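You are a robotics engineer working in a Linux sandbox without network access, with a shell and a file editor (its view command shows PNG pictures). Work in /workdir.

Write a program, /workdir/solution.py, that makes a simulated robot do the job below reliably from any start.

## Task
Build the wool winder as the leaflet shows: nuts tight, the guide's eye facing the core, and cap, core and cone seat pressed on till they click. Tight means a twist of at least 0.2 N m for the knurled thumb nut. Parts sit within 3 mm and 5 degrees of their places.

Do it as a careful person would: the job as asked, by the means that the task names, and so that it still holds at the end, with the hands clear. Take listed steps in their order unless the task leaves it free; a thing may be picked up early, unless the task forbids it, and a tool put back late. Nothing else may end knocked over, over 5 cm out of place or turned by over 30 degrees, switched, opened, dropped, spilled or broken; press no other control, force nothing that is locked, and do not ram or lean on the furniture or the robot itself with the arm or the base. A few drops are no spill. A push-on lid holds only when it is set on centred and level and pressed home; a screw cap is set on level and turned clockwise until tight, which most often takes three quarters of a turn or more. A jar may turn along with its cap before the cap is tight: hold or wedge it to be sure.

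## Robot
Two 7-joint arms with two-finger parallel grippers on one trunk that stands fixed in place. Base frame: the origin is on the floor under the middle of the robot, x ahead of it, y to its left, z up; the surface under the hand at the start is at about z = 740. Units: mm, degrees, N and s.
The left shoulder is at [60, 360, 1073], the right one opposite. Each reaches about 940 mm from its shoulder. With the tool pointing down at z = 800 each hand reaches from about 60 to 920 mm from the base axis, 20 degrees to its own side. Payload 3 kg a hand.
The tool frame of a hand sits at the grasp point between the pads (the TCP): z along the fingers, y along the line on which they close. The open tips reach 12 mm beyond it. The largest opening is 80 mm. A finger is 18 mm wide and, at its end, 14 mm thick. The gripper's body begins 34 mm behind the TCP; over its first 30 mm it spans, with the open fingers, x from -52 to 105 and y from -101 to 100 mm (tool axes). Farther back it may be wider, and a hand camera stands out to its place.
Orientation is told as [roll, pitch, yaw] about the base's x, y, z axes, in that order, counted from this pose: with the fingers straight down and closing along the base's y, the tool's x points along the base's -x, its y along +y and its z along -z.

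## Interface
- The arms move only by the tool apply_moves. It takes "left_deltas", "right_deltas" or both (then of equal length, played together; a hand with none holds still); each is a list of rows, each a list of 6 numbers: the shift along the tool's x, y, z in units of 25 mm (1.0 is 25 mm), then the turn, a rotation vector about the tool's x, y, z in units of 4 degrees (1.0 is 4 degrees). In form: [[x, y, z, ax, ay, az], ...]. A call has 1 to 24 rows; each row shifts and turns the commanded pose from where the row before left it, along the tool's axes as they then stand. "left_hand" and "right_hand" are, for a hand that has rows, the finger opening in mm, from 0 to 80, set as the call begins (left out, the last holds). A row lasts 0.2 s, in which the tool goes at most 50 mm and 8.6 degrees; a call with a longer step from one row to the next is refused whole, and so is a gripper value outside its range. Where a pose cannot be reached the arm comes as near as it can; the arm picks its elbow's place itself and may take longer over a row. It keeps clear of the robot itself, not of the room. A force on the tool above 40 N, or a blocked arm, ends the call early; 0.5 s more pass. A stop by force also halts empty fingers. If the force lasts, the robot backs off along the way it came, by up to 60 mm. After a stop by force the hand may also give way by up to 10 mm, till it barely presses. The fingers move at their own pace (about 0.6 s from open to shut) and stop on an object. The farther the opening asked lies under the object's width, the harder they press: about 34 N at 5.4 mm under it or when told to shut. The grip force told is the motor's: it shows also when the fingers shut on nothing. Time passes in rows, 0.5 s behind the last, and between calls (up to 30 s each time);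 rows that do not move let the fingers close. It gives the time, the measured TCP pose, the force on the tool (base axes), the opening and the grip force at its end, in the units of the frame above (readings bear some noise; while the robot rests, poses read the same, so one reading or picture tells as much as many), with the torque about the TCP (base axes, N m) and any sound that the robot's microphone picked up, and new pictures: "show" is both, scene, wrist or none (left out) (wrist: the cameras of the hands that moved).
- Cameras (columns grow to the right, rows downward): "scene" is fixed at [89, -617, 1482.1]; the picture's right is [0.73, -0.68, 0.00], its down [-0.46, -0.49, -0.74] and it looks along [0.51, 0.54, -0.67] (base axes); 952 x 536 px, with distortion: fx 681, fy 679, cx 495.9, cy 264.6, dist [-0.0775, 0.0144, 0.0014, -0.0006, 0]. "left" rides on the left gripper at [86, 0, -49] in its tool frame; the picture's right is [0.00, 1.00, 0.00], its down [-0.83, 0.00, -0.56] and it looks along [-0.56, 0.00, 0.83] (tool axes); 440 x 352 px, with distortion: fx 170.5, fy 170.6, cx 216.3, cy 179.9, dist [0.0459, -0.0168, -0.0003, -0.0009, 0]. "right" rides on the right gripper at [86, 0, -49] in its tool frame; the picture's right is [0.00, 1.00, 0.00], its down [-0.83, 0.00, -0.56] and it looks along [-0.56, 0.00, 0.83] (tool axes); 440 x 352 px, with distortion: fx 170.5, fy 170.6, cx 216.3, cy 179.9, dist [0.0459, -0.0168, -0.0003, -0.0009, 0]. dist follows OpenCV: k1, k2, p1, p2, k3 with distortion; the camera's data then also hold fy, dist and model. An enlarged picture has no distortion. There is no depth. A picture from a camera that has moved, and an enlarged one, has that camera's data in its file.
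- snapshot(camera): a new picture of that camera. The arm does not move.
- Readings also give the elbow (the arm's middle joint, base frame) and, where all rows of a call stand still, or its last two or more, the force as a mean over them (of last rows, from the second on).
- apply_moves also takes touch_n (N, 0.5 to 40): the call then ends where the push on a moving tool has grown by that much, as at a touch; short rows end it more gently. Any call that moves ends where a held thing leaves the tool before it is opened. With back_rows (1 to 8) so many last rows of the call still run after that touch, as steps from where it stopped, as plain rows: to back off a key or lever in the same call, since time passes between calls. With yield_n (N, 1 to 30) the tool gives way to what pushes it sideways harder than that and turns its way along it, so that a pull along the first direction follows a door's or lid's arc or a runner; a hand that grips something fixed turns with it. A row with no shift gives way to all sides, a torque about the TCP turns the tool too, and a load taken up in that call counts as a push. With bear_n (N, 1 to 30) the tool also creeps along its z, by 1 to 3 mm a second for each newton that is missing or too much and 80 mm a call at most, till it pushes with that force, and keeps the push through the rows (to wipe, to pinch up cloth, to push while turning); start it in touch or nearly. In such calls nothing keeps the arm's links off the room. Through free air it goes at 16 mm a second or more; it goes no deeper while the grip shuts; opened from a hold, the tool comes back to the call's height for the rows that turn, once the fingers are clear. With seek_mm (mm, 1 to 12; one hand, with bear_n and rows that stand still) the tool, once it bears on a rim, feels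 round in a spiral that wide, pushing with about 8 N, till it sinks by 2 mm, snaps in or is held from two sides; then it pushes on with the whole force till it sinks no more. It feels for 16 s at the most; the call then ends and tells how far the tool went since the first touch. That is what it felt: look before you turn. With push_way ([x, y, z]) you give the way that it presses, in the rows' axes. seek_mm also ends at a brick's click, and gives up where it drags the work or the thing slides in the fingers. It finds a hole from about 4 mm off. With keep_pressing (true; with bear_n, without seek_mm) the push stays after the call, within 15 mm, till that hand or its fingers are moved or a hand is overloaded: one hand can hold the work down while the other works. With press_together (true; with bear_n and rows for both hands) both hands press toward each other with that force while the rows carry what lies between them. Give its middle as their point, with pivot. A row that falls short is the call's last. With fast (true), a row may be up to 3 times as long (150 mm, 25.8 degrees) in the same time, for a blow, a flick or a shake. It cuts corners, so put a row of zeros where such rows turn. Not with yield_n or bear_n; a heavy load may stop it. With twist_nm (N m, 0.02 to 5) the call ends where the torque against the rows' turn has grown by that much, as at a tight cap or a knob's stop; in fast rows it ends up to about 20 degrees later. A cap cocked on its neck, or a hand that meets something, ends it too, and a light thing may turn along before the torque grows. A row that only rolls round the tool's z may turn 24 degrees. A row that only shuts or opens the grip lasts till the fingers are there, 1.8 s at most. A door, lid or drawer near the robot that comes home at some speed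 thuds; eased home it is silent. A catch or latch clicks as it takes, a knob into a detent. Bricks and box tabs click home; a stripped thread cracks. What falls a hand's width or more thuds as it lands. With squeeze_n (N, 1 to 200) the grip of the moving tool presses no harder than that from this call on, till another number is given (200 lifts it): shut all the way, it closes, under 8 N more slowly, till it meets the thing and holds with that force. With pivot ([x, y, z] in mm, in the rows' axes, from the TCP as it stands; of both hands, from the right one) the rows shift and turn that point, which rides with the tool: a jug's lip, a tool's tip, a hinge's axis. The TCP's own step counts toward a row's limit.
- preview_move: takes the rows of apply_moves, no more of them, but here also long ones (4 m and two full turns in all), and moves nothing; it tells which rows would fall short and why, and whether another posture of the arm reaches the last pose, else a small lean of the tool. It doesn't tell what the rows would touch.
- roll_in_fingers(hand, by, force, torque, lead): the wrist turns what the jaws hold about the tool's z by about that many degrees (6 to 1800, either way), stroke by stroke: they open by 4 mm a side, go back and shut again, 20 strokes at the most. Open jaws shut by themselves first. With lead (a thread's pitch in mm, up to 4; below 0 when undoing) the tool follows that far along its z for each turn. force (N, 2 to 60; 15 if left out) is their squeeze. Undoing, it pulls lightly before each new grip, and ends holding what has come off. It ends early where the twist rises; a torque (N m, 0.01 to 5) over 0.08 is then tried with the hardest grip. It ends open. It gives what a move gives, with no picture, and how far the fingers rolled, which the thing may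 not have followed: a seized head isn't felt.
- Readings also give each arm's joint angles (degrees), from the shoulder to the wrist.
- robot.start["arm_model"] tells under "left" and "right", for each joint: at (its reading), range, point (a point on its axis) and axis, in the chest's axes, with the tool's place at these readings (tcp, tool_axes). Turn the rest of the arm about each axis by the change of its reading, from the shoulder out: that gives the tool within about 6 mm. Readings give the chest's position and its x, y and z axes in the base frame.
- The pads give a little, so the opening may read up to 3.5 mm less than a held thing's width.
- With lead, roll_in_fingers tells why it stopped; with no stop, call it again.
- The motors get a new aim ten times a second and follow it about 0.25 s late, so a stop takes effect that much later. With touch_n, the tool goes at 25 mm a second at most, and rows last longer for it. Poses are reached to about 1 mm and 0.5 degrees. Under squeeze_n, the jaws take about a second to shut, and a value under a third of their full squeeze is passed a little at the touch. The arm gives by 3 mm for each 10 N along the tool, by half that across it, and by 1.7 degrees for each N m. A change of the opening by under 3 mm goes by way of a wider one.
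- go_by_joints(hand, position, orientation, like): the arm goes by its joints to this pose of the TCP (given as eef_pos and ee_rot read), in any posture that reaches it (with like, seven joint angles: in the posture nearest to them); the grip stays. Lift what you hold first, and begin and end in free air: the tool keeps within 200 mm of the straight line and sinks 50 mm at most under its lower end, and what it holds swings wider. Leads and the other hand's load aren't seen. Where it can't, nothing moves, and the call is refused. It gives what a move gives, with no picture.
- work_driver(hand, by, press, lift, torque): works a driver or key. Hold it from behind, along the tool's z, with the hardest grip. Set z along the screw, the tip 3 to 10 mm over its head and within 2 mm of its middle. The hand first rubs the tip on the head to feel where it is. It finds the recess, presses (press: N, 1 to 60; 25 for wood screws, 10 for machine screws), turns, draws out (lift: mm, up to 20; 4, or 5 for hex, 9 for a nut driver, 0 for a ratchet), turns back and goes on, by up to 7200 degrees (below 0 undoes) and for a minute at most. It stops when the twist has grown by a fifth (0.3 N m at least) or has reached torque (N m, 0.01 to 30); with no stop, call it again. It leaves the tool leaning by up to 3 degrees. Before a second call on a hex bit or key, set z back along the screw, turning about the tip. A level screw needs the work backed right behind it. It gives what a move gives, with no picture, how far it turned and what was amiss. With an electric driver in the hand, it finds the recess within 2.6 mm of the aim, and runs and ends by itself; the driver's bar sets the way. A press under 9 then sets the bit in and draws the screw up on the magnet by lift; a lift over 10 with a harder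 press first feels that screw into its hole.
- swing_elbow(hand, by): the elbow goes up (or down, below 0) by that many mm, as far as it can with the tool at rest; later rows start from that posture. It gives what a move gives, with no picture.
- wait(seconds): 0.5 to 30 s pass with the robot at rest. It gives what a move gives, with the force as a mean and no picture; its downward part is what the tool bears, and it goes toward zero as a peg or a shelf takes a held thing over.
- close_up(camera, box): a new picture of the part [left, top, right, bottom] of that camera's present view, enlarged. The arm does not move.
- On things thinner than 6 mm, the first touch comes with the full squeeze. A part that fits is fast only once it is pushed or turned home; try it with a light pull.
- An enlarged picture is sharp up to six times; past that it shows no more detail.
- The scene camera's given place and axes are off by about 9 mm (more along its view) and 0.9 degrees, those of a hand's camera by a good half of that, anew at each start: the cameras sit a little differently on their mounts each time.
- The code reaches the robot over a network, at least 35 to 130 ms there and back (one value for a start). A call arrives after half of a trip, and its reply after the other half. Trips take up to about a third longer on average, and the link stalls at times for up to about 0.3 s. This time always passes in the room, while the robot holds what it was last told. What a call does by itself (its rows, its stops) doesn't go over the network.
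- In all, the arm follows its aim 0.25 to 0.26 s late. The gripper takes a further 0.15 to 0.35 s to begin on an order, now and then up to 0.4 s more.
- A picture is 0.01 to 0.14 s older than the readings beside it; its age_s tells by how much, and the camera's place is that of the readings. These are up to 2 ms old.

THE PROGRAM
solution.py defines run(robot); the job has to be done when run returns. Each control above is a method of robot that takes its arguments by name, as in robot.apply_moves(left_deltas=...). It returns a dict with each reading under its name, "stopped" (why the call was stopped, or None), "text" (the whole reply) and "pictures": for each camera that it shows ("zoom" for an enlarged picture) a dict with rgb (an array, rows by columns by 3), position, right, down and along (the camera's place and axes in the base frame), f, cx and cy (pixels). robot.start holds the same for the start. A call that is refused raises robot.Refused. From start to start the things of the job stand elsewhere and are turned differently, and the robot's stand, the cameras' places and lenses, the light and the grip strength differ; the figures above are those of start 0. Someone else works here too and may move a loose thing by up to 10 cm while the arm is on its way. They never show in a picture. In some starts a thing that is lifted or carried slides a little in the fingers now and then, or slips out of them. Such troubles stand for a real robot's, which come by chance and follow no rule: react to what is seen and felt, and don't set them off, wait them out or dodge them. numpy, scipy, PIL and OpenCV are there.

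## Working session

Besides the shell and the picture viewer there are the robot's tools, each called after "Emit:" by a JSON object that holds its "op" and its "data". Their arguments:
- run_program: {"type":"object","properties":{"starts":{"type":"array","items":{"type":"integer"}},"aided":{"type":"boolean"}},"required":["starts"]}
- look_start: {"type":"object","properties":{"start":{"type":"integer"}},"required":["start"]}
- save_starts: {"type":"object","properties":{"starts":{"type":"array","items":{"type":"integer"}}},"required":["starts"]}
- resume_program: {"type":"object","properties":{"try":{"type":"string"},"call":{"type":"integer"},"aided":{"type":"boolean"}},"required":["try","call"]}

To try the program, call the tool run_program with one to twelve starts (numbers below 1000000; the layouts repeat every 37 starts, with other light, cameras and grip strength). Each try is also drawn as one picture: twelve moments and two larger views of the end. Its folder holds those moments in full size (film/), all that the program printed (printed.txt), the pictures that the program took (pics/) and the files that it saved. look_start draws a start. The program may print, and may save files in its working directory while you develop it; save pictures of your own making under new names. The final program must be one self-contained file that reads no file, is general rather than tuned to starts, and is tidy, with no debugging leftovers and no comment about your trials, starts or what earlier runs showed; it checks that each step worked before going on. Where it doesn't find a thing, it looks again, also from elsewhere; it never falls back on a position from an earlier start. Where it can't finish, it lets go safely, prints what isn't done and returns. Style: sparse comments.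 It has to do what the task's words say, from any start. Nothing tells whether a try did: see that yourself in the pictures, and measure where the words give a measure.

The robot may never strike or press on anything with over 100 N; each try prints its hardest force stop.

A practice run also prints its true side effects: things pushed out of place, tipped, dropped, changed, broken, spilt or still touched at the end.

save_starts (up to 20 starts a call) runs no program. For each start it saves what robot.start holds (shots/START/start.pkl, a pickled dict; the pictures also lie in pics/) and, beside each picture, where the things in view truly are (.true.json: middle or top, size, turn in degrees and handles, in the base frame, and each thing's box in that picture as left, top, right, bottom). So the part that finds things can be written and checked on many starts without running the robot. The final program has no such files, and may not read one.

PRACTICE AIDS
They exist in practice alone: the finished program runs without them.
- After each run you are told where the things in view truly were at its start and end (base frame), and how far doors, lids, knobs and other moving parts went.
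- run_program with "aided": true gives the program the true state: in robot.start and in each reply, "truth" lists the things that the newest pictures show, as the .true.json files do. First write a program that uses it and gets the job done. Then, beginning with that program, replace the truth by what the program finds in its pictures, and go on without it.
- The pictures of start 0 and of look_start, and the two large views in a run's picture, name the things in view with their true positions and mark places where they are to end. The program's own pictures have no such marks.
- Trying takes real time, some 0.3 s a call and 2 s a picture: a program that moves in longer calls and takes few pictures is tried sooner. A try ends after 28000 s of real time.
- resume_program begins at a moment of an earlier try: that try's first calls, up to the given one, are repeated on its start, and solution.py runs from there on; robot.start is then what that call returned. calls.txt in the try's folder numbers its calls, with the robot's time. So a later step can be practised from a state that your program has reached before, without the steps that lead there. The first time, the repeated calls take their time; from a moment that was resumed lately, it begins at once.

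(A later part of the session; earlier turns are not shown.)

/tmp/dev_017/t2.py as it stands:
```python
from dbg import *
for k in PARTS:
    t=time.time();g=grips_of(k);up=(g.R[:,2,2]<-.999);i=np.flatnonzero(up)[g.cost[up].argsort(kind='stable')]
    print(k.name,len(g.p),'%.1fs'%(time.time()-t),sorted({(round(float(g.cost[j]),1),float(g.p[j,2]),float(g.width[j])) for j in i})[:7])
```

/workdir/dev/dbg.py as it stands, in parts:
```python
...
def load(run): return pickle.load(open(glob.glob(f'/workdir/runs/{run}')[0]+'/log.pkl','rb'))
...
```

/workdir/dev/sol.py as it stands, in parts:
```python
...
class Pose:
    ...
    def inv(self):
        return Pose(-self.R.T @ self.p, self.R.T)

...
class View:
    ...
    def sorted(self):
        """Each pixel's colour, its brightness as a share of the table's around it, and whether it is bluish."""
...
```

```bash
cd /workdir/dev; sed -n 300,560p m_world.py
```

```text
        views, shift = [], ((0, 0), (70, -70), (-50, 60), (130, 20), (0, -140))[attempt % 5]
        for arm in self.arms:
            pictures = []
            for x, z, pitch, lefts in ((500, 1130, 24, (10, 218)), (600, 1080, 0, (20, 200))):
                tool = pointing_down([0, 0, 0], 0, pitch)
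                tool = tool.shifted([x + shift[0], (290 + shift[1]) * arm.sign, z] - tool(LENS.p))
                self.travel(arm, tool, 80, alone=False)
                pictures += [arm.picture((left, 60, left + 220, 236)) for left in lefts]
            if arm.base is None:
                arm.camera.balance(pictures)
            self.park(arm)
            views += pictures
        return views

    def calibrate(self, arm, views, base):
        """Fits the place of the hand's camera, and the base's, to pictures of the base from several sides."""
        outline = base(at_height(BASE_OUTLINE, PLATE))
        views = [view for view in views if view.camera is arm.camera]
        for u, yaw in ((20, 60), (60, -20), (120, -100), (50, -170)):
            centre = base([90 + arm.sign * (u - 90), -20, PLATE])
            views.append(self.visit(centre, 235, 135, [arm], pitches=(8, 0, 20), facing=arm.sign * yaw))
        used = [view for view in views if view.shows(np.r_[outline, [base.p]]) > 0.3]

        def fit(views, shape, reaches, x=None):
            def place(x):
                arm.camera.mount = x[:7]
                for view in views:
                    view.update()
                return base.turned(x[10:]).shifted(x[7:10])

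            x = adjust(views, shape, place, (8, 8, 8, 1, 1, 1, 0.3, 20, 20, 0.2, 0.02, 0.02, 3), reaches, x)
            return x, place(x)

        bare = [view.showing(view.mask('table')) for view in used]
        x, _ = fit(bare, Shape().outline(BASE_OUTLINE, PLATE / 2, 60), (24, 16, 10, 6, 4))
        _, arm.base = fit(used, BASE.shape, (5, 3.5, 2.5, 1.6, 1.1, 0.8, 0.6), x)
        for view in views:
            view.update()
        if support(used, BASE, arm.base) < 0.45:
            raise Trouble(f'the {arm.side} camera does not make out the base')
        return views

    def find_base(self, views):
        ends = find_plate(views, BASE, BASE_OUTLINE, PLATE, lambda view: view.mask('blue'))
        blue, label = Plan(views, PLATE, lambda view: view.mask('blue')), patch(*at_height(LABEL, 0)[[0, 1, 3, 2]], 3)
        self.base = Thing(BASE, min(ends, key=lambda pose: blue.share[blue.cells(pose(label))].mean()))

    def find_leaflet(self, views):
        self.table = Plan(views, 0, lambda view: view.mask('table')).outline()
        leaflet = Plan(views, 0, lambda view: ~view.mask('table')).match(
            rectangle(-210, 210, 0, 25), rectangle(-235, 235, -18, 10), np.arange(-111, -68, 3))
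        if leaflet is None:
            raise Trouble('the leaflet is not in sight')
        self.things = [self.base, Thing(LEAFLET, leaflet), Thing(WALL, leaflet)]

    def find_holders(self, views):
        """The cover on its stand and the guide in its rack."""
        ends = find_plate(views, RACK, rectangle(-30, 30, -20, 147), 7, lambda view: view.mask('wood', 'yellow'))
        self.rack = Thing(RACK, max((settle(views, RACK, pose) for pose in ends), key=by_first)[1])
        guides = [self.rack.pose @ Pose([0, 0, 8], rot_z(a)) for a in (0, 90)]
        guide = Thing(GUIDE, max(guides, key=lambda pose: support(views, GUIDE, pose)))
        ends = find_plate(views, COVER, COVER_OUTLINE, 6, lambda view: view.mask('plain') & ~self.covered(view)[0], 14.0)
        cover = max((settle(views, COVER, pose) for pose in ends), key=by_first)[1]
        self.things += [self.rack, guide, Thing(STAND, cover.raised(-14)), Thing(COVER, cover)]

    def find_cover(self, views, effort):
        """Looks for the cover, which may lie on other things and lean."""
        signs, fits = {}, []
        for view in views:
            (known, outside), (_, tone, bluish) = self.covered(view), view.sorted
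            white = view.mask('plain') & (tone > 0.8) & ~bluish & ~outside
            signs[view] = np.float32(np.where(white, 1 - 0.6 * known, -1) * ~view.silhouette(*view.hand))
        for lift in (0, 25, 50):
            with contextlib.suppress(Trouble):
                start = find_plate(views, COVER, COVER_OUTLINE, 6, lambda view: signs[view] > 0, lift)[0]
                near = best_views(self.shade(views, Thing(COVER, start)), COVER, start)
                pose = fill_with_cover({view: signs[view] for view in near}, start) if near else start
                fits.append((*fit_cover(near, pose), near))
        fit, pose, near = max(fits, key=lambda entry: entry[0], default=(0, None, None))
        note('cover', [round(float(f[0]), 2) for f in fits], pose and pose(COVER.middle), pose and pose.axis)
        if fit > 0.55 - 0.04 * effort:
            self.things.append(Thing(COVER, pose))
            self.things[-1].views = near

    def covered(self, view, *without):
        """The pixels that known things account for, and those off the table."""
        known = view.silhouette(*view.hand)
        for thing in self.things:
            kind = thing.kind
            if kind.colours and thing not in without and view.shows(thing.corners, -150):
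                grow = disc_of(1 + min(view.scale(thing.centre), 8) * (6 if kind is LEAFLET else 1.5))
                parts = [(FITTINGS, ['plain'])] * (kind is BASE) + [(kind.shape, kind.colours + kind.trim)]
                for shape, colours in parts:
                    grown = cv2.dilate(view.silhouette(shape, thing.pose).view(np.uint8), grow)
                    known |= grown.view(bool) & (view.mask(*colours) | view.sorted[2] & (kind is BASE))
        top = np.zeros((240, 380), np.uint8)
        grid = Grid(5.0)
        cv2.fillConvexPoly(top, np.array(grid.cells(self.table)).T[:, ::-1].astype(np.int32), 1)
        spots = view.on_level(np.indices(view.size[::-1]).transpose(1, 2, 0)[..., ::-1], TABLE)
        return known, cv2.erode(top, disc_of(1))[grid.cells(spots)] == 0

    def blobs(self, view, kind, known, outside, whole=False):
        mask, tone = view.mask(*kind.colours, *kind.trim * whole) & ~known & ~outside, view.sorted[1]
        mask &= (tone > 0.7 * kind.tone[0]) & (tone < 1.25 * kind.tone[1])
        scale = view.scale(view.on_level(view.size / 2, TABLE))
        solid = cv2.morphologyEx(mask.view(np.uint8), cv2.MORPH_OPEN, disc_of(max(1, 0.6 * scale)))
        solid = cv2.morphologyEx(solid, cv2.MORPH_CLOSE, disc_of(2.5 * scale))
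        telling = ~known & ~outside & ~view.mask(*kind.trim * (not whole))
        for contour in cv2.findContours(solid, cv2.RETR_EXTERNAL, cv2.CHAIN_APPROX_SIMPLE)[0]:
            area = cv2.contourArea(contour) / view.scale(view.on_level(contour[:, 0].mean(0), TABLE + 15)) ** 2
            if 0.12 * kind.areas[0] < area < 1.8 * kind.areas[1]:
                yield Blob(view, cv2.drawContours(np.zeros_like(solid), [contour], 0, 1, -1).view(bool), telling)

    def level(self, point, margin=0.0):
        for thing, outline, height in ((self.base, BASE_OUTLINE, PLATE), (self.rack, RACK.corners[:4, :2], 7)):
            q = thing.pose.inv(point)[:2]
            if ((q > outline[0] - margin) & (q < outline[2] + margin)).all():
                return TABLE + height
        return TABLE

    def lies_plainly(self, thing):
        """Whether a thing's height and lean go without saying."""
        low = thing.corners[:, 2].min() < TABLE + 2 and self.level(thing.centre, thing.kind.radius + 5) == TABLE
        return bool(thing.seat) or abs(thing.pose.axis[2]) > 0.998 and (low and thing.kind.round
                                                                        or thing.kind in (COVER, GUIDE))

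    def guesses(self, blob, kind, tumbled):
        """The ways for a part of this kind to make a patch, with how well they cover it."""
        level, options = self.level(blob.view.on_level(blob.centre, TABLE + 20)), []
        for R in kind.rests if tumbled or kind is CRANK else kind.rests[:1]:
            yaws = [0] if kind.round and abs(R[2, 2]) > 0.99 else range(0, 360, 24)
            poses = [blob.place(kind, Pose(R=rot_z(yaw)) @ kind.resting(R, level)) for yaw in yaws]
            options.append(max(((blob.overlap(kind, pose), pose) for pose in poses), key=by_first))
        options.sort(key=lambda option: -option[0])
        return [(overlap, pose, blob, kind) for overlap, pose in options[:3] if overlap > 0.75 * options[0][0]]

    def sightings(self, views, kinds, tumbled, without=()):
        """Parts of these kinds that the views may show, the likeliest first."""
        guesses, found = [], []
        for view in views:
            known, outside = self.covered(view, *without)
            for kind in kinds:
                for blob in self.blobs(view, kind, known, outside):
                    guesses += self.guesses(blob, kind, tumbled)
        tried = []
        for overlap, pose, blob, kind in sorted(guesses, key=lambda guess: -guess[0] * guess[2].view.shows(
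                guess[1](guess[3].corners))):
            thing = Thing(kind, pose)
            if overlap < 0.25 or any(other.kind is kind and norm(other.centre - thing.centre) < 7
                                     and angle_between(other.pose.axis, pose.axis) < 25 for other in tried):
                continue
            tried.append(Thing(kind, pose))
            near = best_views(self.shade(views, thing, without), kind, pose)
            if near and (kind is CRANK or overlap > 0.85
                         or support(near[:1], kind, snap(near[0], kind, [pose], 5.0)) > 0.15):
                fit, thing.pose = settle(near, kind, pose, 6.0, (1.6, 0.9))
                thing.scores[kind] = (fit + blob.overlap(kind, thing.pose) / 2) * blob.fits_tone(kind)
                thing.blob = blob
                found.append(thing)
        return sorted(found, key=lambda thing: -thing.scores[thing.kind] + 0.05 * (thing.pose.axis[2] < 0.9))

    def identify(self, views, tumbled=True, effort=0):
        """Adds the missing parts that the views show; look-alikes keep a score for each kind."""
        if self.lacks(COVER):
            self.find_cover(views, effort)
        for coloured in (True, False):
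            kinds = [kind for kind in PARTS
                     if (kind.colours[0] != 'plain') == coloured and kind is not COVER and self.lacks(kind)]
            new = []
            for thing in self.sightings(views, kinds, tumbled) if kinds else ():
                kind, score = thing.kind, thing.scores[thing.kind]
                clash = [other for other in self.parts()
                         if norm(other.centre - thing.centre) < 130 and other.accounts_for(thing)]
                if not clash and score > (0.3 if coloured else 0.5) - 0.03 * effort and self.lacks(kind):
                    new.append(thing)
                    self.things.append(thing)
                    thing.scores = {**dict.fromkeys(alikes(kind), 0.0), kind: score}
                for other in clash:
                    if other in new and kind in other.scores:
                        other.scores[kind] = max(other.scores[kind], score)
            for thing in new:
                if thing.kind is CRANK and not self.study(thing):
                    self.things.remove(thing)

    def lacks(self, kind):
        return sum(len(self.parts(other)) - other.count for other in alikes(kind)) < 0

    def survey(self, attempt=0):
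        views = self.overview(attempt)
        self.find_base(views)
        self.find_leaflet(views)
        views = [view for arm in self.arms for view in self.calibrate(arm, views, self.base.pose)]
        self.find_leaflet(views)
        self.base.pose = self.arms[0].base
        self.find_holders(views)
        self.identify(views, tumbled=False)
        self.surveyed = True
        return views

    def search(self, kind, near, effort):
        """Looks for a missing part: where it was last, then all over the table."""
        views = []
        for distance in (230, 330) if near is not None and not effort else ():
            views.append(self.visit(np.r_[near[:2], TABLE], distance, 0.62 * distance, seen_from=views,
                                    pitches=(20, 0, -18)))
            self.identify(views)
            if not self.lacks(kind):
                return
        self.identify(self.overview(effort + 1), effort=effort)

    def examine(self, view, thing):
        """Checks in a close picture what a thing is and where it lies."""
        views, fits = self.shade([view] + thing.views, thing), []
        if thing.views and thing.kind is COVER:
            fits.append((*fit_cover(views[:2], thing.pose), COVER))
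        elif thing.views:
            pose = refine(views, thing.kind, thing.pose, (1, 1, 1, 2, 2, 2))
            fits.append((support([view], thing.kind, pose), pose, thing.kind))
        else:
            for kind in alikes(thing.kind) if len(thing.scores) > 1 else [thing.kind]:
                pose = thing.pose.raised((thing.kind.height - kind.height) * min(thing.pose.axis[2], 0))
                fits.append((*settle(views, kind, pose, 10.0), kind))
        fit, pose, kind = max(fits, key=lambda entry: entry[0] / entry[2].clarity)
        note('examine', thing.kind.name, [(k.name, round(float(f), 2)) for f, _, k in fits], pose.p - thing.pose.p)
        if fit < 0.38 * kind.clarity or norm((pose.p - thing.pose.p)[:2]) > 5 and kind.round:
            return False
        thing.kind, thing.pose, thing.scores = kind, pose, {kind: 2.0}
        return True

    def study(self, thing):
        """Works out from several sides how a thing lies."""
        views, blobs, kind = [], [], thing.kind
        while len({blob.view for blob in blobs}) < 2:
            if len(views) == 4 or kind is COVER:
                return False
            view = self.visit(thing.centre, 130 + kind.radius, kind.radius + 30, seen_from=views)
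            views.append(view)
            for whole in {False, bool(kind.trim)}:
                patches = [(norm(blob.centre - view.project(thing.centre)) / view.scale(thing.centre), blob)
                           for blob in self.blobs(view, kind, *self.covered(view, thing), whole)]
                blobs += [blob for off, blob in sorted(patches, key=by_first)[:1] if off < kind.radius + 15]
        self.shade(views, thing)
        kinds = alikes(kind) if thing.scores[kind] < 2 else [kind]
        fits = [(*fit_freely(blobs, kind), kind) for kind in kinds]
        fit, pose, kind = max(fits, key=lambda entry: entry[0] / entry[2].clarity)
        note('study', [(k.name, round(float(f), 2)) for f, _, k in fits], pose(kind.middle), pose.axis)
        if fit < 0.4 * kind.clarity:
            return False
        if not kind.period:
            pose = pose @ Pose(R=rot_z(heading(pose.R[2])))
        thing.kind, thing.pose, thing.scores, thing.views = kind, pose, {kind: 2.0}, views
        return True
```

```bash
cd /workdir/dev; cat m_vision.py; cat dbg.py hook.py ed.py; cat t2.py t3.py
```

```text
# ---------------------------------------------------------------- pictures

# log(red / green) and log(blue / green) of each colour, with the table's as the camera's white balance
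TABLE_CHROMA = np.array([-0.25, -0.21])
CHROMAS = [('table', -0.25, -0.21), ('table', -0.43, -0.38), ('plain', 0.0, 0.0), ('plain', 0.0, -0.1),
           ('blue', -0.3, 0.24), ('blue', -0.55, 0.35), ('teal', -0.8, 0.0), ('teal', -1.3, 0.02),
           ('green', -0.85, -0.75), ('yellow', 0.2, -1.15), ('yellow', 0.3, -1.7), ('red', 0.9, -0.7),
           ('red', 0.65, -0.15), ('red', 1.2, -0.2), ('wood', 0.28, -0.5)]
COLOURS = ['table', 'blue', 'plain', 'teal', 'green', 'yellow', 'red', 'wood']
FAINT = 0.25
WIDE = (4, 3, 2, 1.4, 0.9, 0.6)


def chroma_of(rgb):
    soft = cv2.GaussianBlur(rgb.astype(np.float32), (0, 0), 0.8) + 5
    return np.log(soft[..., ::2] / soft[..., 1:2]), soft.mean(2)


class Camera:
    """What is known of a hand's camera: how it sits on its mount and how it shows the table."""

    def __init__(self):
        self.mount, self.tint, self.light = np.zeros(7), np.zeros(2), 140.0

    def balance(self, views):
        chroma, light = (np.concatenate(x) for x in zip(*(chroma_of(view.rgb[::2, ::2]) for view in views)))
        green = (chroma[..., 0] < -0.08) & (chroma[..., 1] < -0.04) & (light > 50)
        if green.any():
            self.tint, self.light = np.median(chroma[green], 0) - TABLE_CHROMA, np.median(light[green])


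class View:
    """A picture without distortion and the camera that took it."""

    def __init__(self, picture, camera, hand):
        self.rgb, self.camera, self.hand = np.ascontiguousarray(picture['rgb']), camera, hand
        self.f, self.c = picture['f'], np.array([picture['cx'], picture['cy']])
        axes = Rotation.from_matrix(np.c_[picture['right'], picture['down'], picture['along']])
        self.given = Pose(picture['position'], axes.as_matrix())
        self.size = np.array(self.rgb.shape[1::-1])
        self.blockers = [hand]
        self.soft = cv2.GaussianBlur(np.sqrt(self.rgb.astype(np.float32) + 12), (0, 0), 0.9)
        self.update()

    def update(self):
        mount = self.camera.mount
        self.pose = self.given @ Pose(mount[:3], turn(mount[3:6]))
        self.focal = self.f * (1 + mount[6] / 100)

    def sorted(self):
        """Each pixel's colour, its brightness as a share of the table's around it, and whether it is bluish."""
        chroma, light = chroma_of(self.rgb)
        chroma -= self.camera.tint.astype(np.float32)
        nearest = np.argmin([(chroma[..., 0] - a) ** 2 + (chroma[..., 1] - b) ** 2 for _, a, b in CHROMAS], 0)
        names = np.array([COLOURS.index(name) for name, _, _ in CHROMAS], np.uint8)[nearest]
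        table = ((names == COLOURS.index('table')) & (light > 35)).astype(np.float32)
        weight, total = (cv2.blur(x, (151, 151)) for x in (table, table * light))
        tone = light * (weight + 0.01) / (total + 0.008 * self.camera.light)
        names[(tone < 0.3) & (names <= COLOURS.index('blue'))] = COLOURS.index('plain')
        return names, tone, (chroma[..., 1] - chroma[..., 0] > 0.13) & (tone > 0.5)

    def grain(self):
        """The way of the edge at each pixel, as a doubled angle, with a length under one."""
        gx, gy = (cv2.Sobel(self.soft, -1, a, 1 - a, scale=1 / 8) for a in (1, 0))
        xx, yy, xy = (gx * gx).sum(2), (gy * gy).sum(2), (gx * gy).sum(2)
        return np.dstack([xx - yy, 2 * xy]) / (xx + yy + FAINT ** 2)[..., None]

    def mask(self, *colours):
        return np.isin(COLOURS, colours)[self.sorted[0]]

    def project(self, points):
        q = (np.asarray(points, float) - self.pose.p) @ self.pose.R
        scale = self.focal / np.maximum(q[..., 2], 1.0)
        return np.stack([q[..., 0] * scale + self.c[0], q[..., 1] * scale + self.c[1]], -1)

    def rays(self, pixels):
        d = (np.asarray(pixels, float) - self.c) / self.focal
        return np.concatenate([d, np.ones_like(d[..., :1])], -1) @ self.pose.R.T

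    def on_level(self, pixels, z):
        d = self.rays(pixels)
        return self.pose.p + d * (z - self.pose.p[2]) / np.minimum(d[..., 2:], -1e-3)

    def scale(self, point):
        """Pixels per mm at a point."""
        return self.focal / max((point - self.pose.p) @ self.pose.axis, 1.0)

    def inside(self, pixels, border=2):
        return ((pixels >= border) & (pixels <= self.size - 1 - border)).all(-1)

    def shows(self, points, border=2):
        """The share of these points that lie in the picture."""
        return self.inside(self.project(points), border).mean()

    def sees(self, points):
        """The share of these points that lie in the picture and behind nothing."""
        seen = self.inside(self.project(points))
        for shape, pose in self.blockers:
            seen[seen] = ~shape.hides(pose.inv(points[seen]), pose.inv(self.pose.p), 0.3)
        return seen.mean()

    def showing(self, mask):
        """This view with a mask for its picture."""
        view = copy.copy(self)
        view.soft = cv2.GaussianBlur(np.dstack([mask * np.float32(3)] * 3), (0, 0), 1.2)
        return view

    def silhouette(self, shape, pose):
        mask = np.zeros(self.size[::-1], np.uint8)
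        pixels = (np.clip(self.project(pose(shape.corners)), -2e4, 2e4) * 16).astype(np.int32)
        for piece in np.split(pixels, np.cumsum([len(piece) for piece in shape.pieces[:-1]], dtype=int)):
            cv2.fillConvexPoly(mask, cv2.convexHull(piece), 1, shift=4)
        return mask.view(bool)


class Edges:
    """Where a picture should show the edges of a shape, and what it shows across them."""

    STEP = 0.5

    def __init__(self, view, shape, pose):
        eye = pose.inv(view.pose.p)
        points, tangents = shape.edges(eye)
        world = pose(points)
        pixels = view.project(world)
        along = view.project(world + tangents @ pose.R.T * 0.1) - pixels
        self.scale = view.scale(world.mean(0))
        keep = view.inside(pixels, 3) & (np.linalg.norm(along, axis=1) > 0.025 * self.scale)
        keep[keep] = ~shape.hides(points[keep], eye)
        for other, place in view.blockers:
            keep[keep] = ~other.hides(place.inv(world[keep]), place.inv(view.pose.p), 0.3)
        self.view, self.points = view, points[keep]
        self.world, self.pixels, self.normals = world[keep], pixels[keep], unit(along[keep][:, ::-1] * [1, -1])
        self.offsets = self.strength = self.ridge = None

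    def support(self, shifts=((0, 0, 0),)):
        """For each shift, how well the picture's edges follow the shape's: about 0 for chance, 1 at best."""
        if len(self.points) < 8:
            return np.zeros(len(shifts))
        some = slice(None, None, len(self.points) // 200 + 1)
        view, (nx, ny) = self.view, self.normals[some].T
        points, shifts = np.float32(view.pose.inv(self.world[some])), np.float32(np.array(shifts) @ view.pose.R)
        x, y, z = (points[:, i] + shifts[:, [i]] for i in range(3))
        x, y = (np.float32(view.focal) * q / z + np.float32(c) for q, c in zip((x, y), view.c))
        grain = cv2.remap(view.grain, x, y, cv2.INTER_LINEAR).reshape(len(shifts), -1)
        return grain @ np.float32(np.c_[nx * nx - ny * ny, 2 * nx * ny]).ravel() / len(points)

    def sample(self, reach):
        half = int(max(reach * self.scale, 3) / self.STEP) + 2
        self.offsets = np.arange(-half, half + 1) * self.STEP
        steps = np.arange(-half - 1, half + 2) * self.STEP
        x, y = (np.float32(self.pixels[:, [i]] + steps * self.normals[:, [i]]) for i in (0, 1))
        nx, ny = np.float32(self.normals.T[..., None])
        profile = sum(cv2.remap(self.view.soft, x + k * ny, y - k * nx, cv2.INTER_CUBIC,
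                                borderMode=cv2.BORDER_REPLICATE) for k in (-1.6, 0, 1.6)) / 3
        self.strength = s = np.sqrt((profile[:, 2:] - profile[:, :-2]) ** 2 @ np.ones(3, np.float32))
        self.ridge = np.zeros_like(s)
        self.ridge[:, 1:-1] = np.sqrt(s[:, 1:-1]) * ((s[:, 1:-1] >= s[:, :-2]) & (s[:, 1:-1] > s[:, 2:]))
        return self

    def shift(self, pose):
        return ((self.view.project(pose(self.points)) - self.pixels) * self.normals).sum(1)

    def peaks(self, around, spread):
        """For each point the offset of the best edge near an offset, and its weight."""
        s = self.strength
        merit = self.ridge * np.exp(-0.5 * ((self.offsets - around[:, None]).astype(np.float32) / spread) ** 2)
        k = np.clip(merit.argmax(1), 1, s.shape[1] - 2)
        i = np.arange(len(k))
        a, b, c = s[i, k - 1], s[i, k], s[i, k + 1]
        offset = self.offsets[k] + self.STEP * np.clip((c - a) / np.maximum(2 * (2 * b - a - c), 1e-6), -1, 1)
        return offset, b ** 2 / (b ** 2 + FAINT ** 2) * (self.ridge[i, k] > 0)


def support(views, kind, pose):
    edges = [Edges(view, kind.shape, pose) for view in views]
    return sum(e.support()[0] * len(e.points) for e in edges) / max(sum(len(e.points) for e in edges), 1)


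def snap(view, kind, poses, radius, ways=((1, 0, 0), (0, 1, 0))):
    """The pose, among these and their shifts along two ways, whose edges the picture shows best."""
    step = max(1.5 / view.scale(poses[0](kind.middle)), radius / 24)
    count = int(radius / step)
    grid = (np.indices((2 * count + 1,) * 2).reshape(2, -1).T - count) * step
    grid = grid[np.hypot(*grid.T) <= radius]
    shifts, toll = grid @ np.array(ways, float), 0.03 * (grid ** 2).sum(1) / max(radius, 1) ** 2
    scores = np.array([Edges(view, kind.shape, pose).support(shifts) - toll for pose in poses])
    i, k = np.unravel_index(scores.argmax(), scores.shape)
    return poses[i].shifted(shifts[k])


def adjust(views, shape, place, spreads, reaches, x=None):
    """Fits the argument of place, which gives the shape's pose, to the edges in the views."""
    prior = 1 / np.array(spreads, float) ** 2
    x = np.zeros(len(prior)) if x is None else x
    for reach in reaches:
        pose = place(x)
        edges = [e.sample(2 * reach) for e in (Edges(view, shape, pose) for view in views) if len(e.points)]
        if not edges:
            break
        J = np.array([np.concatenate([e.shift(pose) for e in edges])
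                      for pose in map(place, x + 0.02 * np.eye(len(x)))]).T / 0.02
        counts = [len(e.points) for e in edges]
        scale = np.repeat([e.scale for e in edges], counts)
        noise = np.maximum(0.3 * scale, 1.2) * max(reach, 1)
        d = np.zeros(len(x))
        for _ in range(4):
            now = np.split(J @ d, np.cumsum(counts)[:-1])
            offset, weight = np.hstack([e.peaks(c, max(reach * e.scale, 1.2)) for e, c in zip(edges, now)])
            weight = weight / (noise * (1 + ((offset - J @ d) / np.maximum(reach * scale / 2, 0.6)) ** 2)) ** 2
            d = np.linalg.solve(J.T @ (J * weight[:, None]) + np.diag(prior), J.T @ (weight * offset) - prior * x)
        x = x + d
    place(x)
    return x


def refine(views, kind, pose, spreads, axes=np.eye(3), reaches=(1.6, 0.9, 0.6)):
    """Fits a pose; the spreads tell how far it may shift along the axes and turn about them."""
    middle = pose(kind.middle)

    def place(x):
        vector = axes @ x[3:]
        if not kind.period:
            vector = vector - pose.axis * (vector @ pose.axis)
        return pose.turned(vector, middle).shifted(axes @ x[:3])

    return place(adjust(views, kind.shape, place, spreads, reaches))


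def spins(kind, pose, step=2.0, span=None):
    """The pose turned about the part's own axis, in steps."""
    span = kind.period if span is None else span
    return [pose @ Pose(R=rot_z(a)) for a in np.arange(-span / 2, span / 2 + 0.1, step)]


def centre_of(mask):
    x, y, w, h = cv2.boundingRect(mask.view(np.uint8))
    m = cv2.moments(mask[y:y + h + 1, x:x + w + 1].astype(np.uint8), True)
    return np.array([m['m10'], m['m01']]) / max(m['m00'], 1) + [x, y]


class Blob:
    """A patch of a part's main colour; where the picture is not 'telling', a part could hide."""

    def __init__(self, view, mask, telling):
        self.view, self.mask, self.telling = view, mask, telling | mask
        self.centre, self.area = centre_of(mask), np.count_nonzero(mask)

    def shown(self, kind, pose):
        return self.view.silhouette(kind.shape, pose) & self.telling

    def overlap(self, kind, pose):
        whole = self.view.silhouette(kind.shape, pose)
        shown = whole & self.telling
        share = np.count_nonzero(shown) / max(np.count_nonzero(whole), 1)
        return np.count_nonzero(shown & self.mask) / np.count_nonzero(shown | self.mask) * min(1, 0.3 + share)

    def place(self, kind, pose):
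        """The pose shifted on its level till the part covers the patch."""
        middle = pose(kind.middle)
        aim = self.view.on_level(self.centre, middle[2])
        pose = pose.shifted(aim - middle)
        for _ in range(2):
            shown = self.shown(kind, pose)
            if shown.any():
                pose = pose.shifted(aim - self.view.on_level(centre_of(shown), middle[2]))
        return pose

    def fits_tone(self, kind):
        tone = np.percentile(self.view.sorted[1][self.mask], 60)
        return float(np.clip(1 - 3 * max(kind.tone[0] - tone, tone - kind.tone[1]), 0.3, 1))


def disc_of(radius):
    return cv2.getStructuringElement(cv2.MORPH_ELLIPSE, (2 * int(radius) + 1,) * 2)
import pickle,sys,time,glob
from sol import *
from mont import mont
np.set_printoptions(precision=2,suppress=True,linewidth=170)
PAL=dict(table=(90,140,90),plain=(255,255,255),blue=(255,80,0),teal=(255,255,0),green=(0,255,0),yellow=(0,255,255),red=(0,0,255),wood=(0,120,200))
def labels(v):
    n,t=v.sorted[:2];im=np.zeros(v.rgb.shape,np.uint8)
    for k,c in PAL.items():im[n==COLOURS.index(k)]=c
    im[(n==2)&(t<.62)]=(0,0,0);return im
def draw(v,items,z=1,im=None):
    im=cv2.resize(v.rgb[...,::-1] if im is None else im,None,fx=z,fy=z,interpolation=cv2.INTER_CUBIC)
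    for shape,pose in items:
        e=Edges(v,shape,pose)
        for p in e.pixels: cv2.circle(im,tuple((((p+.5)*z-.5)*8).astype(int)),8,(255,0,255),-1,cv2.LINE_AA,3)
    return im
def load(run): return pickle.load(open(glob.glob(f'/workdir/runs/{run}')[0]+'/log.pkl','rb'))
def calls(run):
    f=open(sorted(glob.glob(f'/workdir/runs/{run}'))[-1]+'/log.pkl','rb');out=[]
    while True:
        try: out.append(pickle.load(f))
        except Exception: return out
def opened(r):
    r=dict(r);r['pictures']={n:{**p,'rgb':cv2.imdecode(p['rgb'],1)} for n,p in r['pictures'].items()};return r
class End(BaseException): pass
class Replay:
    replayed=True
    class Refused(Exception):pass
    def __init__(s,run,stop=10**9):
        s.L=calls(run);s.start=opened(s.L[0][2]);s.n=0;s.clock=0;s.stop=stop
    def __getattr__(s,name):
        def call(**k):
            s.n+=1
            if s.n>=min(len(s.L),s.stop): raise End()
            if name=='preview_move' and s.L[s.n][0]!=name: s.n-=1;return {'text':''}
            while s.L[s.n][0]!=name and (name=='close_up' or s.L[s.n][0]=='preview_move'): s.n+=1
            if s.L[s.n][0]!=name:
                s.n-=1;m=s.n
                while s.L[m][0] not in('apply_moves','start'):m-=1
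                return opened(s.L[m][2])
            r=s.L[s.n][2];s.clock=r.get('clock',s.clock);return opened(r)
        return call
NAMES={'large white gear':WHITE_GEAR,'yellow gear':YELLOW_GEAR,'small orange gear':ORANGE_GEAR,'black spacer':SPACER,'gear cover':COVER,'red crank':CRANK,'black platter':PLATTER,'yarn guide':GUIDE,'white tension disc':DISC,'tension spring':SPRING,'black axle cap':CAP,'teal core':CORE,'knurled thumb nut':NUT}
def truths(L):
    out=[]
    for n,k,r in L:
        for t in r.get('truth') or []:
            kind=NAMES.get(t['name'],CONE if 'cone' in t['name'] else None)
            if kind and not any(k is kind and norm(c-t['centre'])<3 for k,c,_ in out): out.append((kind,np.array(t['centre']),t))
    return out
def compare(w,L):
    T=truths(L);bad=[];err=[]
    for kind,c,t in T:
        x=min(w.parts(),key=lambda x:norm(x.centre-c));d=norm(x.centre-c)
        if x.kind is not kind: bad.append(f'{kind.name} as {x.kind.name}'+str({k.name[:9]:round(float(v),2) for k,v in x.scores.items()}))
        if d>(7 if kind is CRANK else 3.5): bad.append(f'{kind.name}{c} off {d:.0f}')
        elif kind is not CRANK: err.append(d)
    print(len(T),'true',len(w.parts()),'found; mean err %.2f max %.2f'%(np.mean(err),np.max(err)),'min score',np.round(min(t.scores[t.kind] or 9 for t in w.parts()),2),bad)

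import sol
_h=open('/workdir/dev/hook.py').read();exec(_h[_h.index('_KINDS = '):_h.index('def _saving')])
sol.note=lambda *a:print(*[round(float(w),2) if isinstance(w,(float,np.floating)) else w for w in a])
class Still:
    class Refused(Exception):pass
    "answers previews only"
    def __init__(s,run): s.start=opened(calls(run)[0][2])
    def preview_move(s,**k): return {'text':''}
def job_at(run,n,replay=False):
    r=Replay(run) if replay else Still(run)
    j=Job(r);_restore(j,pickle.load(open(sorted(glob.glob(f'/workdir/runs/{run}'))[-1]+f'/state_{n}.pkl','rb')))
    if replay: r.n=n
    return j
_job_at=job_at
def job_at(run,n,replay=False):
    j=_job_at(run,n,replay)
    if not replay:
        for a in j.world.arms:
            def play(rows,opening=None,a=a,**k):
                for row in np.array(rows): a.aim=a.aim@Pose(row[:3]*25,turn(row[3:]*4))
                a.pose=a.aim
                if a.load:a.load.pose=a.pose@a.grip
                return True
            a.play=play
    return j


# ---- development hook
import pickle as _pickle, time as _time, traceback as _tb
np.set_printoptions(precision=2, suppress=True, linewidth=200)
class _Logged:
    def __init__(s, robot):
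        s._r, s.start, s.Refused, s.log, s.clock = robot, robot.start, robot.Refused, open('log.pkl', 'wb'), robot.start['clock']
        s.truth = {}
        s._put('start', {}, robot.start)
    def _put(s, name, k, r):
        r = dict(r)
        r['pictures'] = {n: {**p, 'rgb': cv2.imencode('.png', np.ascontiguousarray(p['rgb']))[1]} for n, p in (r.get('pictures') or {}).items()}
        _pickle.dump((name, k, r), s.log); s.log.flush()
    def __getattr__(s, name):
        def call(**k):
            r = getattr(s._r, name)(**k)
            s.clock = r.get('clock', s.clock); s.n = s.__dict__.get('n', 0) + 1
            s._put(name, k, r)
            return r
        return call
_notes = open('notes.txt', 'w') if __name__ != 'sol' else None
def _fmt(w):
    if isinstance(w, (float, np.floating)): return round(float(w), 2)
    if isinstance(w, (tuple, list)): return '(' + ' '.join(str(_fmt(x)) for x in w) + ')'
    return w
def note(*words):
    print('[%d %.0fs]' % (ROBOT.__dict__.get('n', 0), ROBOT.clock), *map(_fmt, words), file=_notes, flush=True)
cv2.setNumThreads(1)
_KINDS = {k.name: k for k in PARTS + (BASE, LEAFLET, WALL, RACK, STAND)}
def _state(job):
    w = job.world; P = lambda p: p and (p.p, p.R)
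    return dict(things=[(t.kind.name, P(t.pose), {k.name: v for k, v in t.scores.items()}, t.seat and job.seats.index(t.seat)) for t in w.things],
                done=[s.done for s in job.seats], table=w.table,
                arms=[(vars(a.camera), P(a.base), P(a.aim), P(a.pose), a.width, a.load and w.things.index(a.load), P(a.grip), a.held_width) for a in w.arms])
def _restore(job, st, live=False):
    w = job.world; P = lambda p: p and Pose(*p)
    w.things, w.table, w.surveyed = [], st['table'], True
    for name, pose, scores, seat in st['things']:
        t = Thing(_KINDS[name], P(pose)); t.scores = {_KINDS[k]: v for k, v in scores.items()}; w.things.append(t)
        if seat is not None: t.seat = job.seats[seat]; t.seat.thing = t
    for s, d in zip(job.seats, st['done']): s.done = d
    w.base, w.rack = w.parts(BASE)[0], w.parts(RACK)[0]
    for a, (cam, base, aim, pose, width, load, grip, held) in zip(w.arms, st['arms']):
        vars(a.camera).update(cam); a.base = P(base)
        if not live: a.aim, a.pose, a.width = P(aim), P(pose), width
        a.load, a.grip, a.held_width = (None if load is None else w.things[load]), P(grip), held
def _saving(f):
    def g(self, *a, **k):
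        if type(ROBOT).__name__ != 'Replay':
            _pickle.dump(_state(self), open('state_%d.pkl' % ROBOT.__dict__.get('n', 0), 'wb'))
        if f.__name__ != 'recover': note('==', f.__name__, a[0].kind.name)
        return f(self, *a, **k)
    return g
for _n in ('fit', 'press', 'screw', 'recover'): setattr(Job, _n, _saving(getattr(Job, _n)))
_run = run
def run(robot):
    global ROBOT
    ROBOT = robot if type(robot).__name__ == 'Replay' else _Logged(robot)
    t = _time.process_time()
    try:
        _run(ROBOT)
    except Exception:
        if type(robot).__name__ == 'Replay': raise
        note(_tb.format_exc()); print(_tb.format_exc()[-600:])
    print('cpu %.0f s, clock %.0f s' % (_time.process_time() - t, ROBOT.clock))
def sub(s,a,b,new):
    assert s.count(a)==1,(a,s.count(a))
    i=s.index(a);j=s.index(b,i+1) if b else len(s)
    return s[:i]+new+s[j:]
def rep(s,a,b):
    assert s.count(a)==1,(a,s.count(a));return s.replace(a,b)
class F:
    def __init__(s,n): s.n=f'/workdir/dev/m_{n}.py';s.s=open(s.n).read()
    def rep(s,a,b): s.s=rep(s.s,a,b);return s
    def sub(s,a,b,new): s.s=sub(s.s,a,b,new);return s
    def __enter__(s): return s
    def __exit__(s,e,*a):
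        if e is None: open(s.n,'w').write(s.s)
from dbg import *
j=job_at('022_start15',max(n for n in [int(x.split('_')[-1][:-4]) for x in glob.glob('../runs/022_start15/state_*')] if n<405))
w=j.world;t=w.parts(SPRING)[0];print(t.centre,t.pose.axis,[(x.kind.name,x.centre) for x in w.things if norm(x.centre-t.centre)<260], w.parts(LEAFLET)[0].pose.p)
P=Planner(w,t);arm=w.arms[1];g=P.grips
p,R=t.pose(g.p),t.pose.R@g.R
st,roll=arm.posture(p,R);ok=(st<711)&(lean_of(R)<58)
print(len(p),ok.sum(),st.min());c,_=P.costs(arm,t.pose,slice(None),give=45);c2,_=P.taking(arm,t.pose,45);print(np.isfinite(c).sum(),np.isfinite(c2).sum())
for i in np.argsort(st+100*(lean_of(R)>58))[:14]: print(g.p[i],lean_of(R[i]).round(),st[i].round(1),roll[i].round(),g.cost[i].round(1),c[i].round(1),c2[i].round(1),P.clear(arm,Pose(p[i],R[i]),13))
print('---')
def culprit(pts,wide):
    out=[]
    for x in w.things:
        if x is not t:
            gp=Terrain([x]).gap(pts,wide)
            if gp<5 and gp<pts[:,2].min()-TABLE-0.1: out.append((x.kind.name,round(float(gp),1)))
    return out,round(pts[:,2].min()-TABLE,1)
for i in np.argsort(c+g.cost)[:8]:
    tool=Pose(p[i],R[i]);print(g.p[i],lean_of(R[i]).round(),round(heading(tool.axis)),st[i].round(1),roll[i].round(),c[i].round(1),c2[i].round(1),P.clear(arm,tool,13),culprit(arm.wrist(tool.p,tool.R),True),culprit(tool(hand_cloud(25)),False))
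print('finite taking')
for i in np.argsort(c2+g.cost)[:11]:
    tool=Pose(p[i],R[i]);print(g.p[i],lean_of(R[i]).round(),round(heading(tool.axis)),st[i].round(1),roll[i].round(),c[i].round(1),c2[i].round(1),P.clear(arm,tool,13),culprit(arm.wrist(tool.p,tool.R),True),culprit(tool(hand_cloud(25)),False))
from dbg import *
j=job_at('022_start15',max(n for n in [int(x.split('_')[-1][:-4]) for x in glob.glob('../runs/022_start15/state_*')] if n<405))
w=j.world;t=w.parts(SPRING)[0];print(t.centre,t.pose.axis,[(x.kind.name,x.centre) for x in w.things if norm(x.centre-t.centre)<260], w.parts(LEAFLET)[0].pose.p)
P=Planner(w,t);arm=w.arms[1];g=P.grips
T=P.terrain;cloud=hand_cloud(25);o=t.pose.p
for off,z in((10,19),(7,20),(4,21)):
  print('off',off,'z',z,' (stretch, hand gap, wrist wide, roll)')
  for lean in(36,40,44,48,52):
    row=[]
    for h in(4,8,12,16,20):
        R=rot_z(h+180)@turn([0,lean,0])@TOOL_DOWN;tool=Pose(o+rot_z(h)@[-off,0,z],R)
        way=[backed(tool,b) for b in(0,13,40)];s,r=arm.posture(tool.p,tool.R)
        row.append('%3.0f %5.1f %5.1f %4.0f'%(s,min(T.gap(x(cloud)) for x in way),T.gap(arm.wrist(*stacked(way)),True).min(),r))
    print(lean,' | '.join(row))
```

```bash
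cd /workdir/dev; export OMP_NUM_THREADS=1 OPENBLAS_NUM_THREADS=1; ls ../runs/022_start15 | head -50; ls ../runs/022_start15/film; timeout 250 python t3.py; tail -30 ../runs/022_start15/notes.txt | cut -c1-200
```

```text
calls.txt
film
film.png
log.pkl
notes.txt
pics
printed.txt
solution.py
state_106.pkl
state_108.pkl
state_141.pkl
state_155.pkl
state_170.pkl
state_183.pkl
state_197.pkl
state_249.pkl
state_264.pkl
state_317.pkl
state_333.pkl
state_35.pkl
state_354.pkl
state_369.pkl
state_382.pkl
state_396.pkl
state_410.pkl
state_412.pkl
state_414.pkl
state_416.pkl
state_418.pkl
state_420.pkl
state_422.pkl
state_424.pkl
state_426.pkl
state_428.pkl
state_430.pkl
state_432.pkl
state_434.pkl
state_436.pkl
state_52.pkl
state_66.pkl
state_80.pkl
state_92.pkl
state_93.pkl
00_0s.png
01_22s.png
02_52s.png
03_129s.png
04_162s.png
05_205s.png
06_265s.png
07_336s.png
08_415s.png
09_572s.png
10_709s.png
11_854s.png
[ 930.28 -242.34  748.8 ] [-0.  0.  1.] [('rack', array([ 707.88, -355.59,  753.99])), ('tension disc', array([ 817.56, -144.52,  744.61])), ('tension spring', array([ 930.28, -242.34,  748.8 ]))] [880.5  12.5 740. ]
off 10 z 19  (stretch, hand gap, wrist wide, roll)
36 704 -32.4  48.8 -172 | 704 -15.4  44.5 -181 | 704  -7.6  23.3 -189 | 705  -6.5  10.6 -197 | 705 -85.7   3.3 -204
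40 701 -28.4  35.3 -171 | 701  -7.8  11.3 -181 | 701  -6.7  -0.3 -190 | 701   2.2 -19.3 -199 | 702 -67.9 -32.6 -208
44 699 -24.4  22.0 -169 | 699  -2.7  -5.2 -181 | 699   1.8 -35.9 -192 | 699   4.1 -47.6 -203 | 700   4.1 -59.2 -213
48 698  -7.7  -0.8 -166 | 698  -0.1 -37.4 -181 | 698   4.3 -56.0 -196 | 698   4.3 -67.9 -209 | 699   4.3 -56.8 -220
52 699  -1.0 -33.6 -161 | 699   4.5 -54.1 -182 | 699   4.5 -60.9 -201 | 699   4.5 -27.0 -218 | 699   4.5 -24.3  130
off 7 z 20  (stretch, hand gap, wrist wide, roll)
36 707 -35.9  49.7 -173 | 706 -18.8  45.5 -181 | 707 -14.4  42.5 -189 | 707 -93.6  14.9 -197 | 708 -89.1   7.6 -204
40 703 -31.8  36.3 -171 | 703 -15.7  15.5 -181 | 703  -6.8   0.8 -190 | 704  -5.7  -7.5 -199 | 704 -71.3 -24.7 -208
44 701 -32.3  22.9 -169 | 701  -7.3  -4.2 -181 | 701  -6.1 -28.9 -192 | 702   2.8 -44.8 -203 | 702   5.1 -53.5 -213
48 701 -28.4  -0.0 -167 | 701  -3.6 -30.5 -181 | 701   2.2 -54.8 -196 | 701   5.3 -66.6 -209 | 701   5.3 -55.6 -220
52 702 -24.7 -20.3 -162 | 702  -0.0 -53.1 -182 | 702   5.5 -59.6 -201 | 701   5.5 -25.9 -217 | 701   5.5 -25.5  130
off 4 z 21  (stretch, hand gap, wrist wide, roll)
36 709 -43.7  54.7 -173 | 709 -27.7  46.5 -181 | 709 -17.8  43.5 -189 | 710 -101.4  41.8 -196 | 710 -92.6  13.0 -204
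40 706 -39.7  37.2 -171 | 706 -19.2  31.7 -181 | 706 -13.6   3.5 -190 | 706  -9.1  -6.4 -199 | 707 -74.8 -12.9 -208
44 704 -35.7  23.9 -170 | 704 -15.2  -3.2 -181 | 704  -6.3 -15.8 -192 | 704  -5.1 -40.4 -203 | 705   3.8 -50.8 -213
48 703 -31.9   2.4 -167 | 703  -7.0 -18.9 -181 | 703  -5.7 -52.0 -195 | 703   3.2 -47.4 -208 | 703   6.3 -54.5 -219
52 704 -32.6 -19.7 -162 | 704  -3.4 -50.4 -182 | 704   2.4 -58.3 -201 | 704   6.5 -24.9 -217 | 704   6.5 -24.6  131
[416 760s] == fit tension spring
[416 760s] search tension spring 0
[418 767s] TROUBLE Trouble('the tension spring could not be taken') ((left [ 429.5  479.7 1030.2] None) (right [ 846.2 -243.2  861.7] None))
[418 767s] == fit tension spring
[418 767s] search tension spring 0
[420 774s] TROUBLE Trouble('the tension spring could not be taken') ((left [ 429.5  479.7 1030.2] None) (right [ 844.9 -241.9  861.1] None))
[420 774s] == fit tension spring
[420 774s] search tension spring 0
[422 782s] TROUBLE Trouble('the tension spring could not be taken') ((left [ 429.5  479.7 1030.2] None) (right [ 844.9 -241.9  861.2] None))
[422 782s] == fit tension spring
[422 782s] search tension spring 0
[424 790s] TROUBLE Trouble('the tension spring could not be taken') ((left [ 429.5  479.7 1030.2] None) (right [ 845.6 -242.9  861.3] None))
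[424 790s] == fit tension spring
[424 790s] search tension spring 0
[426 797s] TROUBLE Trouble('the tension spring could not be taken') ((left [ 429.5  479.7 1030.2] None) (right [ 845.7 -242.7  861.6] None))
[426 797s] == fit tension spring
[426 797s] search tension spring 0
[428 804s] TROUBLE Trouble('the tension spring could not be taken') ((left [ 429.5  479.7 1030.2] None) (right [ 846.3 -241.9  861.3] None))
[428 804s] == fit tension spring
[428 804s] search tension spring 0
[430 812s] TROUBLE Trouble('the tension spring could not be taken') ((left [ 429.5  479.7 1030.2] None) (right [ 844.8 -242.7  862.2] None))
[430 812s] == fit tension spring
[430 812s] search tension spring 0
[432 823s] TROUBLE Trouble('the tension spring could not be taken') ((left [ 429.5  479.7 1030.2] None) (right [ 844.9 -242.5  861.1] None))
[432 823s] == fit tension spring
[432 823s] search tension spring 0
[434 832s] TROUBLE Trouble('the tension spring could not be taken') ((left [ 429.5  479.7 1030.2] None) (right [ 845.6 -241.4  862.2] None))
[434 832s] == fit tension spring
[434 832s] search tension spring 0
[436 842s] TROUBLE Trouble('the tension spring could not be taken') ((left [ 429.5  479.7 1030.2] None) (right [ 844.9 -243.2  861.2] None))
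```

View /workdir/runs/022_start15/film/10_709s.png

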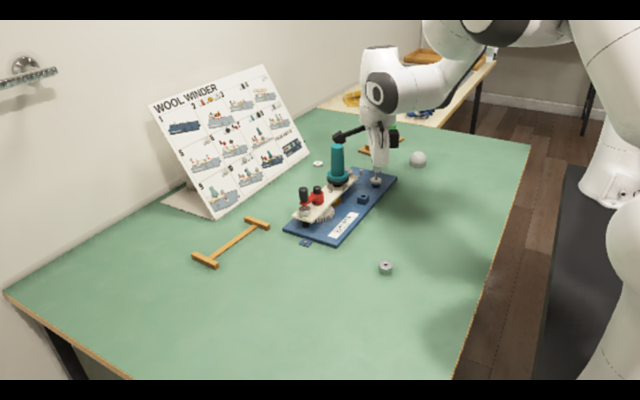

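```bash
cd /workdir/dev; export OMP_NUM_THREADS=1 OPENBLAS_NUM_THREADS=1; ls ../runs | tr '\n' ' ' | cut -c1-3000; echo; cat > far.py <<'E'
from dbg import *
import os,re
seen={}
for d in sorted(glob.glob('../runs/*_start*')):
    s=int(d.split('start')[-1]);st=sorted(int(x.split('_')[-1][:-4]) for x in glob.glob(d+'/state_*'))
    if st and st[0]<60: seen[s%37]=(d,st[0])
for k,(d,n) in sorted(seen.items()):
    st=pickle.load(open(f'{d}/state_{n}.pkl','rb'))
    L=[Pose(*p) for nm,p,_,_ in st['things'] if nm=='leaflet'][0]
    rows=[]
    for nm,p,_,_ in st['things']:
        if nm in('leaflet','wall','base','rack','stand'):continue
        p=Pose(*p).p;dist=min(np.hypot(p[0]-60,p[1]-s*360) for s in(1,-1));q=L.inv(p)
        rows.append((dist,nm[:9],p[:2].round(),q[:2].round()))
    rows.sort(key=lambda r:-r[0])
    print(k,d[8:],'leaf',L.p[:2].round(),round(L.yaw),[f'{r[1]} {r[0]:.0f} L{r[3]}' for r in rows[:3]])
E
python far.py
```

```text
002_start1 003_start2 004_start2 005_start2 006_start2 007_start0 007_start1 007_start11 007_start12 007_start14 007_start15 007_start16 007_start17 007_start18 007_start3 007_start7 007_start8 008_start2 009_start2 010_start2 011_start2 012_start0 012_start12 012_start3 012_start7 013_start0 013_start12 013_start15 013_start17 013_start18 013_start3 013_start7 013_start8 014_start15 014_start17 015_start15 015_start17 016_start15 016_start17 016_start18 016_start3 017_start0 017_start12 017_start14 017_start3 018_start1 018_start2 018_start4 018_start5 019_start10 019_start11 019_start38 019_start49 019_start6 019_start7 019_start8 019_start9 020_start7 021_start7 021_start8 022_start10 022_start13 022_start15 022_start16 022_start17 022_start18 022_start19 022_start38 022_start6 022_start7 

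0 017_start0 leaf [835.  48.] -90 ['platter 847 L[313.  67.]', 'spacer 831 L[-253.   54.]', 'spacer 768 L[-76. -45.]']
1 022_start38 leaf [842. -40.] -90 ['tension d 849 L[325.  67.]', 'axle cap 784 L[-53. -79.]', 'cone seat 783 L[470. -14.]']
2 018_start2 leaf [894. 114.] -90 ['core 832 L[131. -76.]', 'yarn guid 772 L[407. -65.]', 'thumb nut 769 L[-135.  -74.]']
3 017_start3 leaf [835. 149.] -90 ['tension s 746 L[ 135. -114.]', 'thumb nut 738 L[ 77. -96.]', 'yarn guid 725 L[327. -73.]']
4 018_start4 leaf [842. -40.] -90 ['spacer 795 L[-13. -60.]', 'tension d 741 L[ 33. -98.]', 'axle cap 721 L[ -46. -154.]']
5 018_start5 leaf [838.  82.] -90 ['tension s 770 L[128. -76.]', 'thumb nut 729 L[ 111. -129.]', 'tension d 724 L[392. -56.]']
6 022_start6 leaf [880. -22.] -93 ['orange ge 807 L[-114.  -64.]', 'axle cap 779 L[ 81. -82.]', 'tension d 775 L[  34. -108.]']
7 022_start7 leaf [842. -40.] -90 ['tension d 829 L[284.  46.]', 'thumb nut 800 L[-60. -58.]', 'yellow ge 753 L[-472.  -32.]']
8 021_start8 leaf [884. 118.] -93 ['core 854 L[291.  25.]', 'thumb nut 845 L[ 86. -40.]', 'platter 836 L[476.  37.]']
9 019_start9 leaf [828. -22.] -90 ['spacer 829 L[-248.   50.]', 'thumb nut 766 L[-37. -85.]', 'thumb nut 732 L[ 57. -91.]']
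10 022_start10 leaf [835.  12.] -90 ['orange ge 816 L[-272.   37.]', 'platter 747 L[171. -55.]', 'spacer 721 L[ -43. -121.]']
11 019_start11 leaf [842. 110.] -90 ['cone seat 806 L[295.   5.]', 'orange ge 766 L[-422.  -35.]', 'platter 748 L[459. -34.]']
12 019_start49 leaf [832.  62.] -90 ['core 887 L[292. 106.]', 'cone seat 795 L[305.  15.]', 'tension d 789 L[ 40. -59.]']
13 022_start13 leaf [842. -40.] -90 ['thumb nut 777 L[-68. -79.]', 'spacer 777 L[-23. -85.]', 'spacer 776 L[-284.  -15.]']
14 017_start14 leaf [894.   9.] -90 ['spacer 830 L[-383.   -6.]', 'tension s 798 L[147. -67.]', 'yarn guid 787 L[383. -47.]']
15 022_start15 leaf [880.  12.] -90 ['tension s 881 L[255.  53.]', 'thumb nut 811 L[ -2. -86.]', 'thumb nut 794 L[-106.  -64.]']
16 022_start16 leaf [821.  23.] -90 ['tension d 788 L[282.  21.]', 'spacer 750 L[-20. -81.]', 'axle cap 746 L[-122.  -47.]']
17 022_start17 leaf [832. -47.] -87 ['crank 798 L[282.  11.]', 'spacer 754 L[-140.  -61.]', 'axle cap 739 L[ -61. -119.]']
18 022_start18 leaf [842. -40.] -90 ['spacer 840 L[-318.   54.]', 'thumb nut 800 L[ 13. -44.]', 'thumb nut 778 L[-42. -91.]']
19 022_start19 leaf [828.  65.] -93 ['tension d 813 L[294.  50.]', 'cone seat 808 L[389.  60.]', 'axle cap 782 L[ 28. -53.]']
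```

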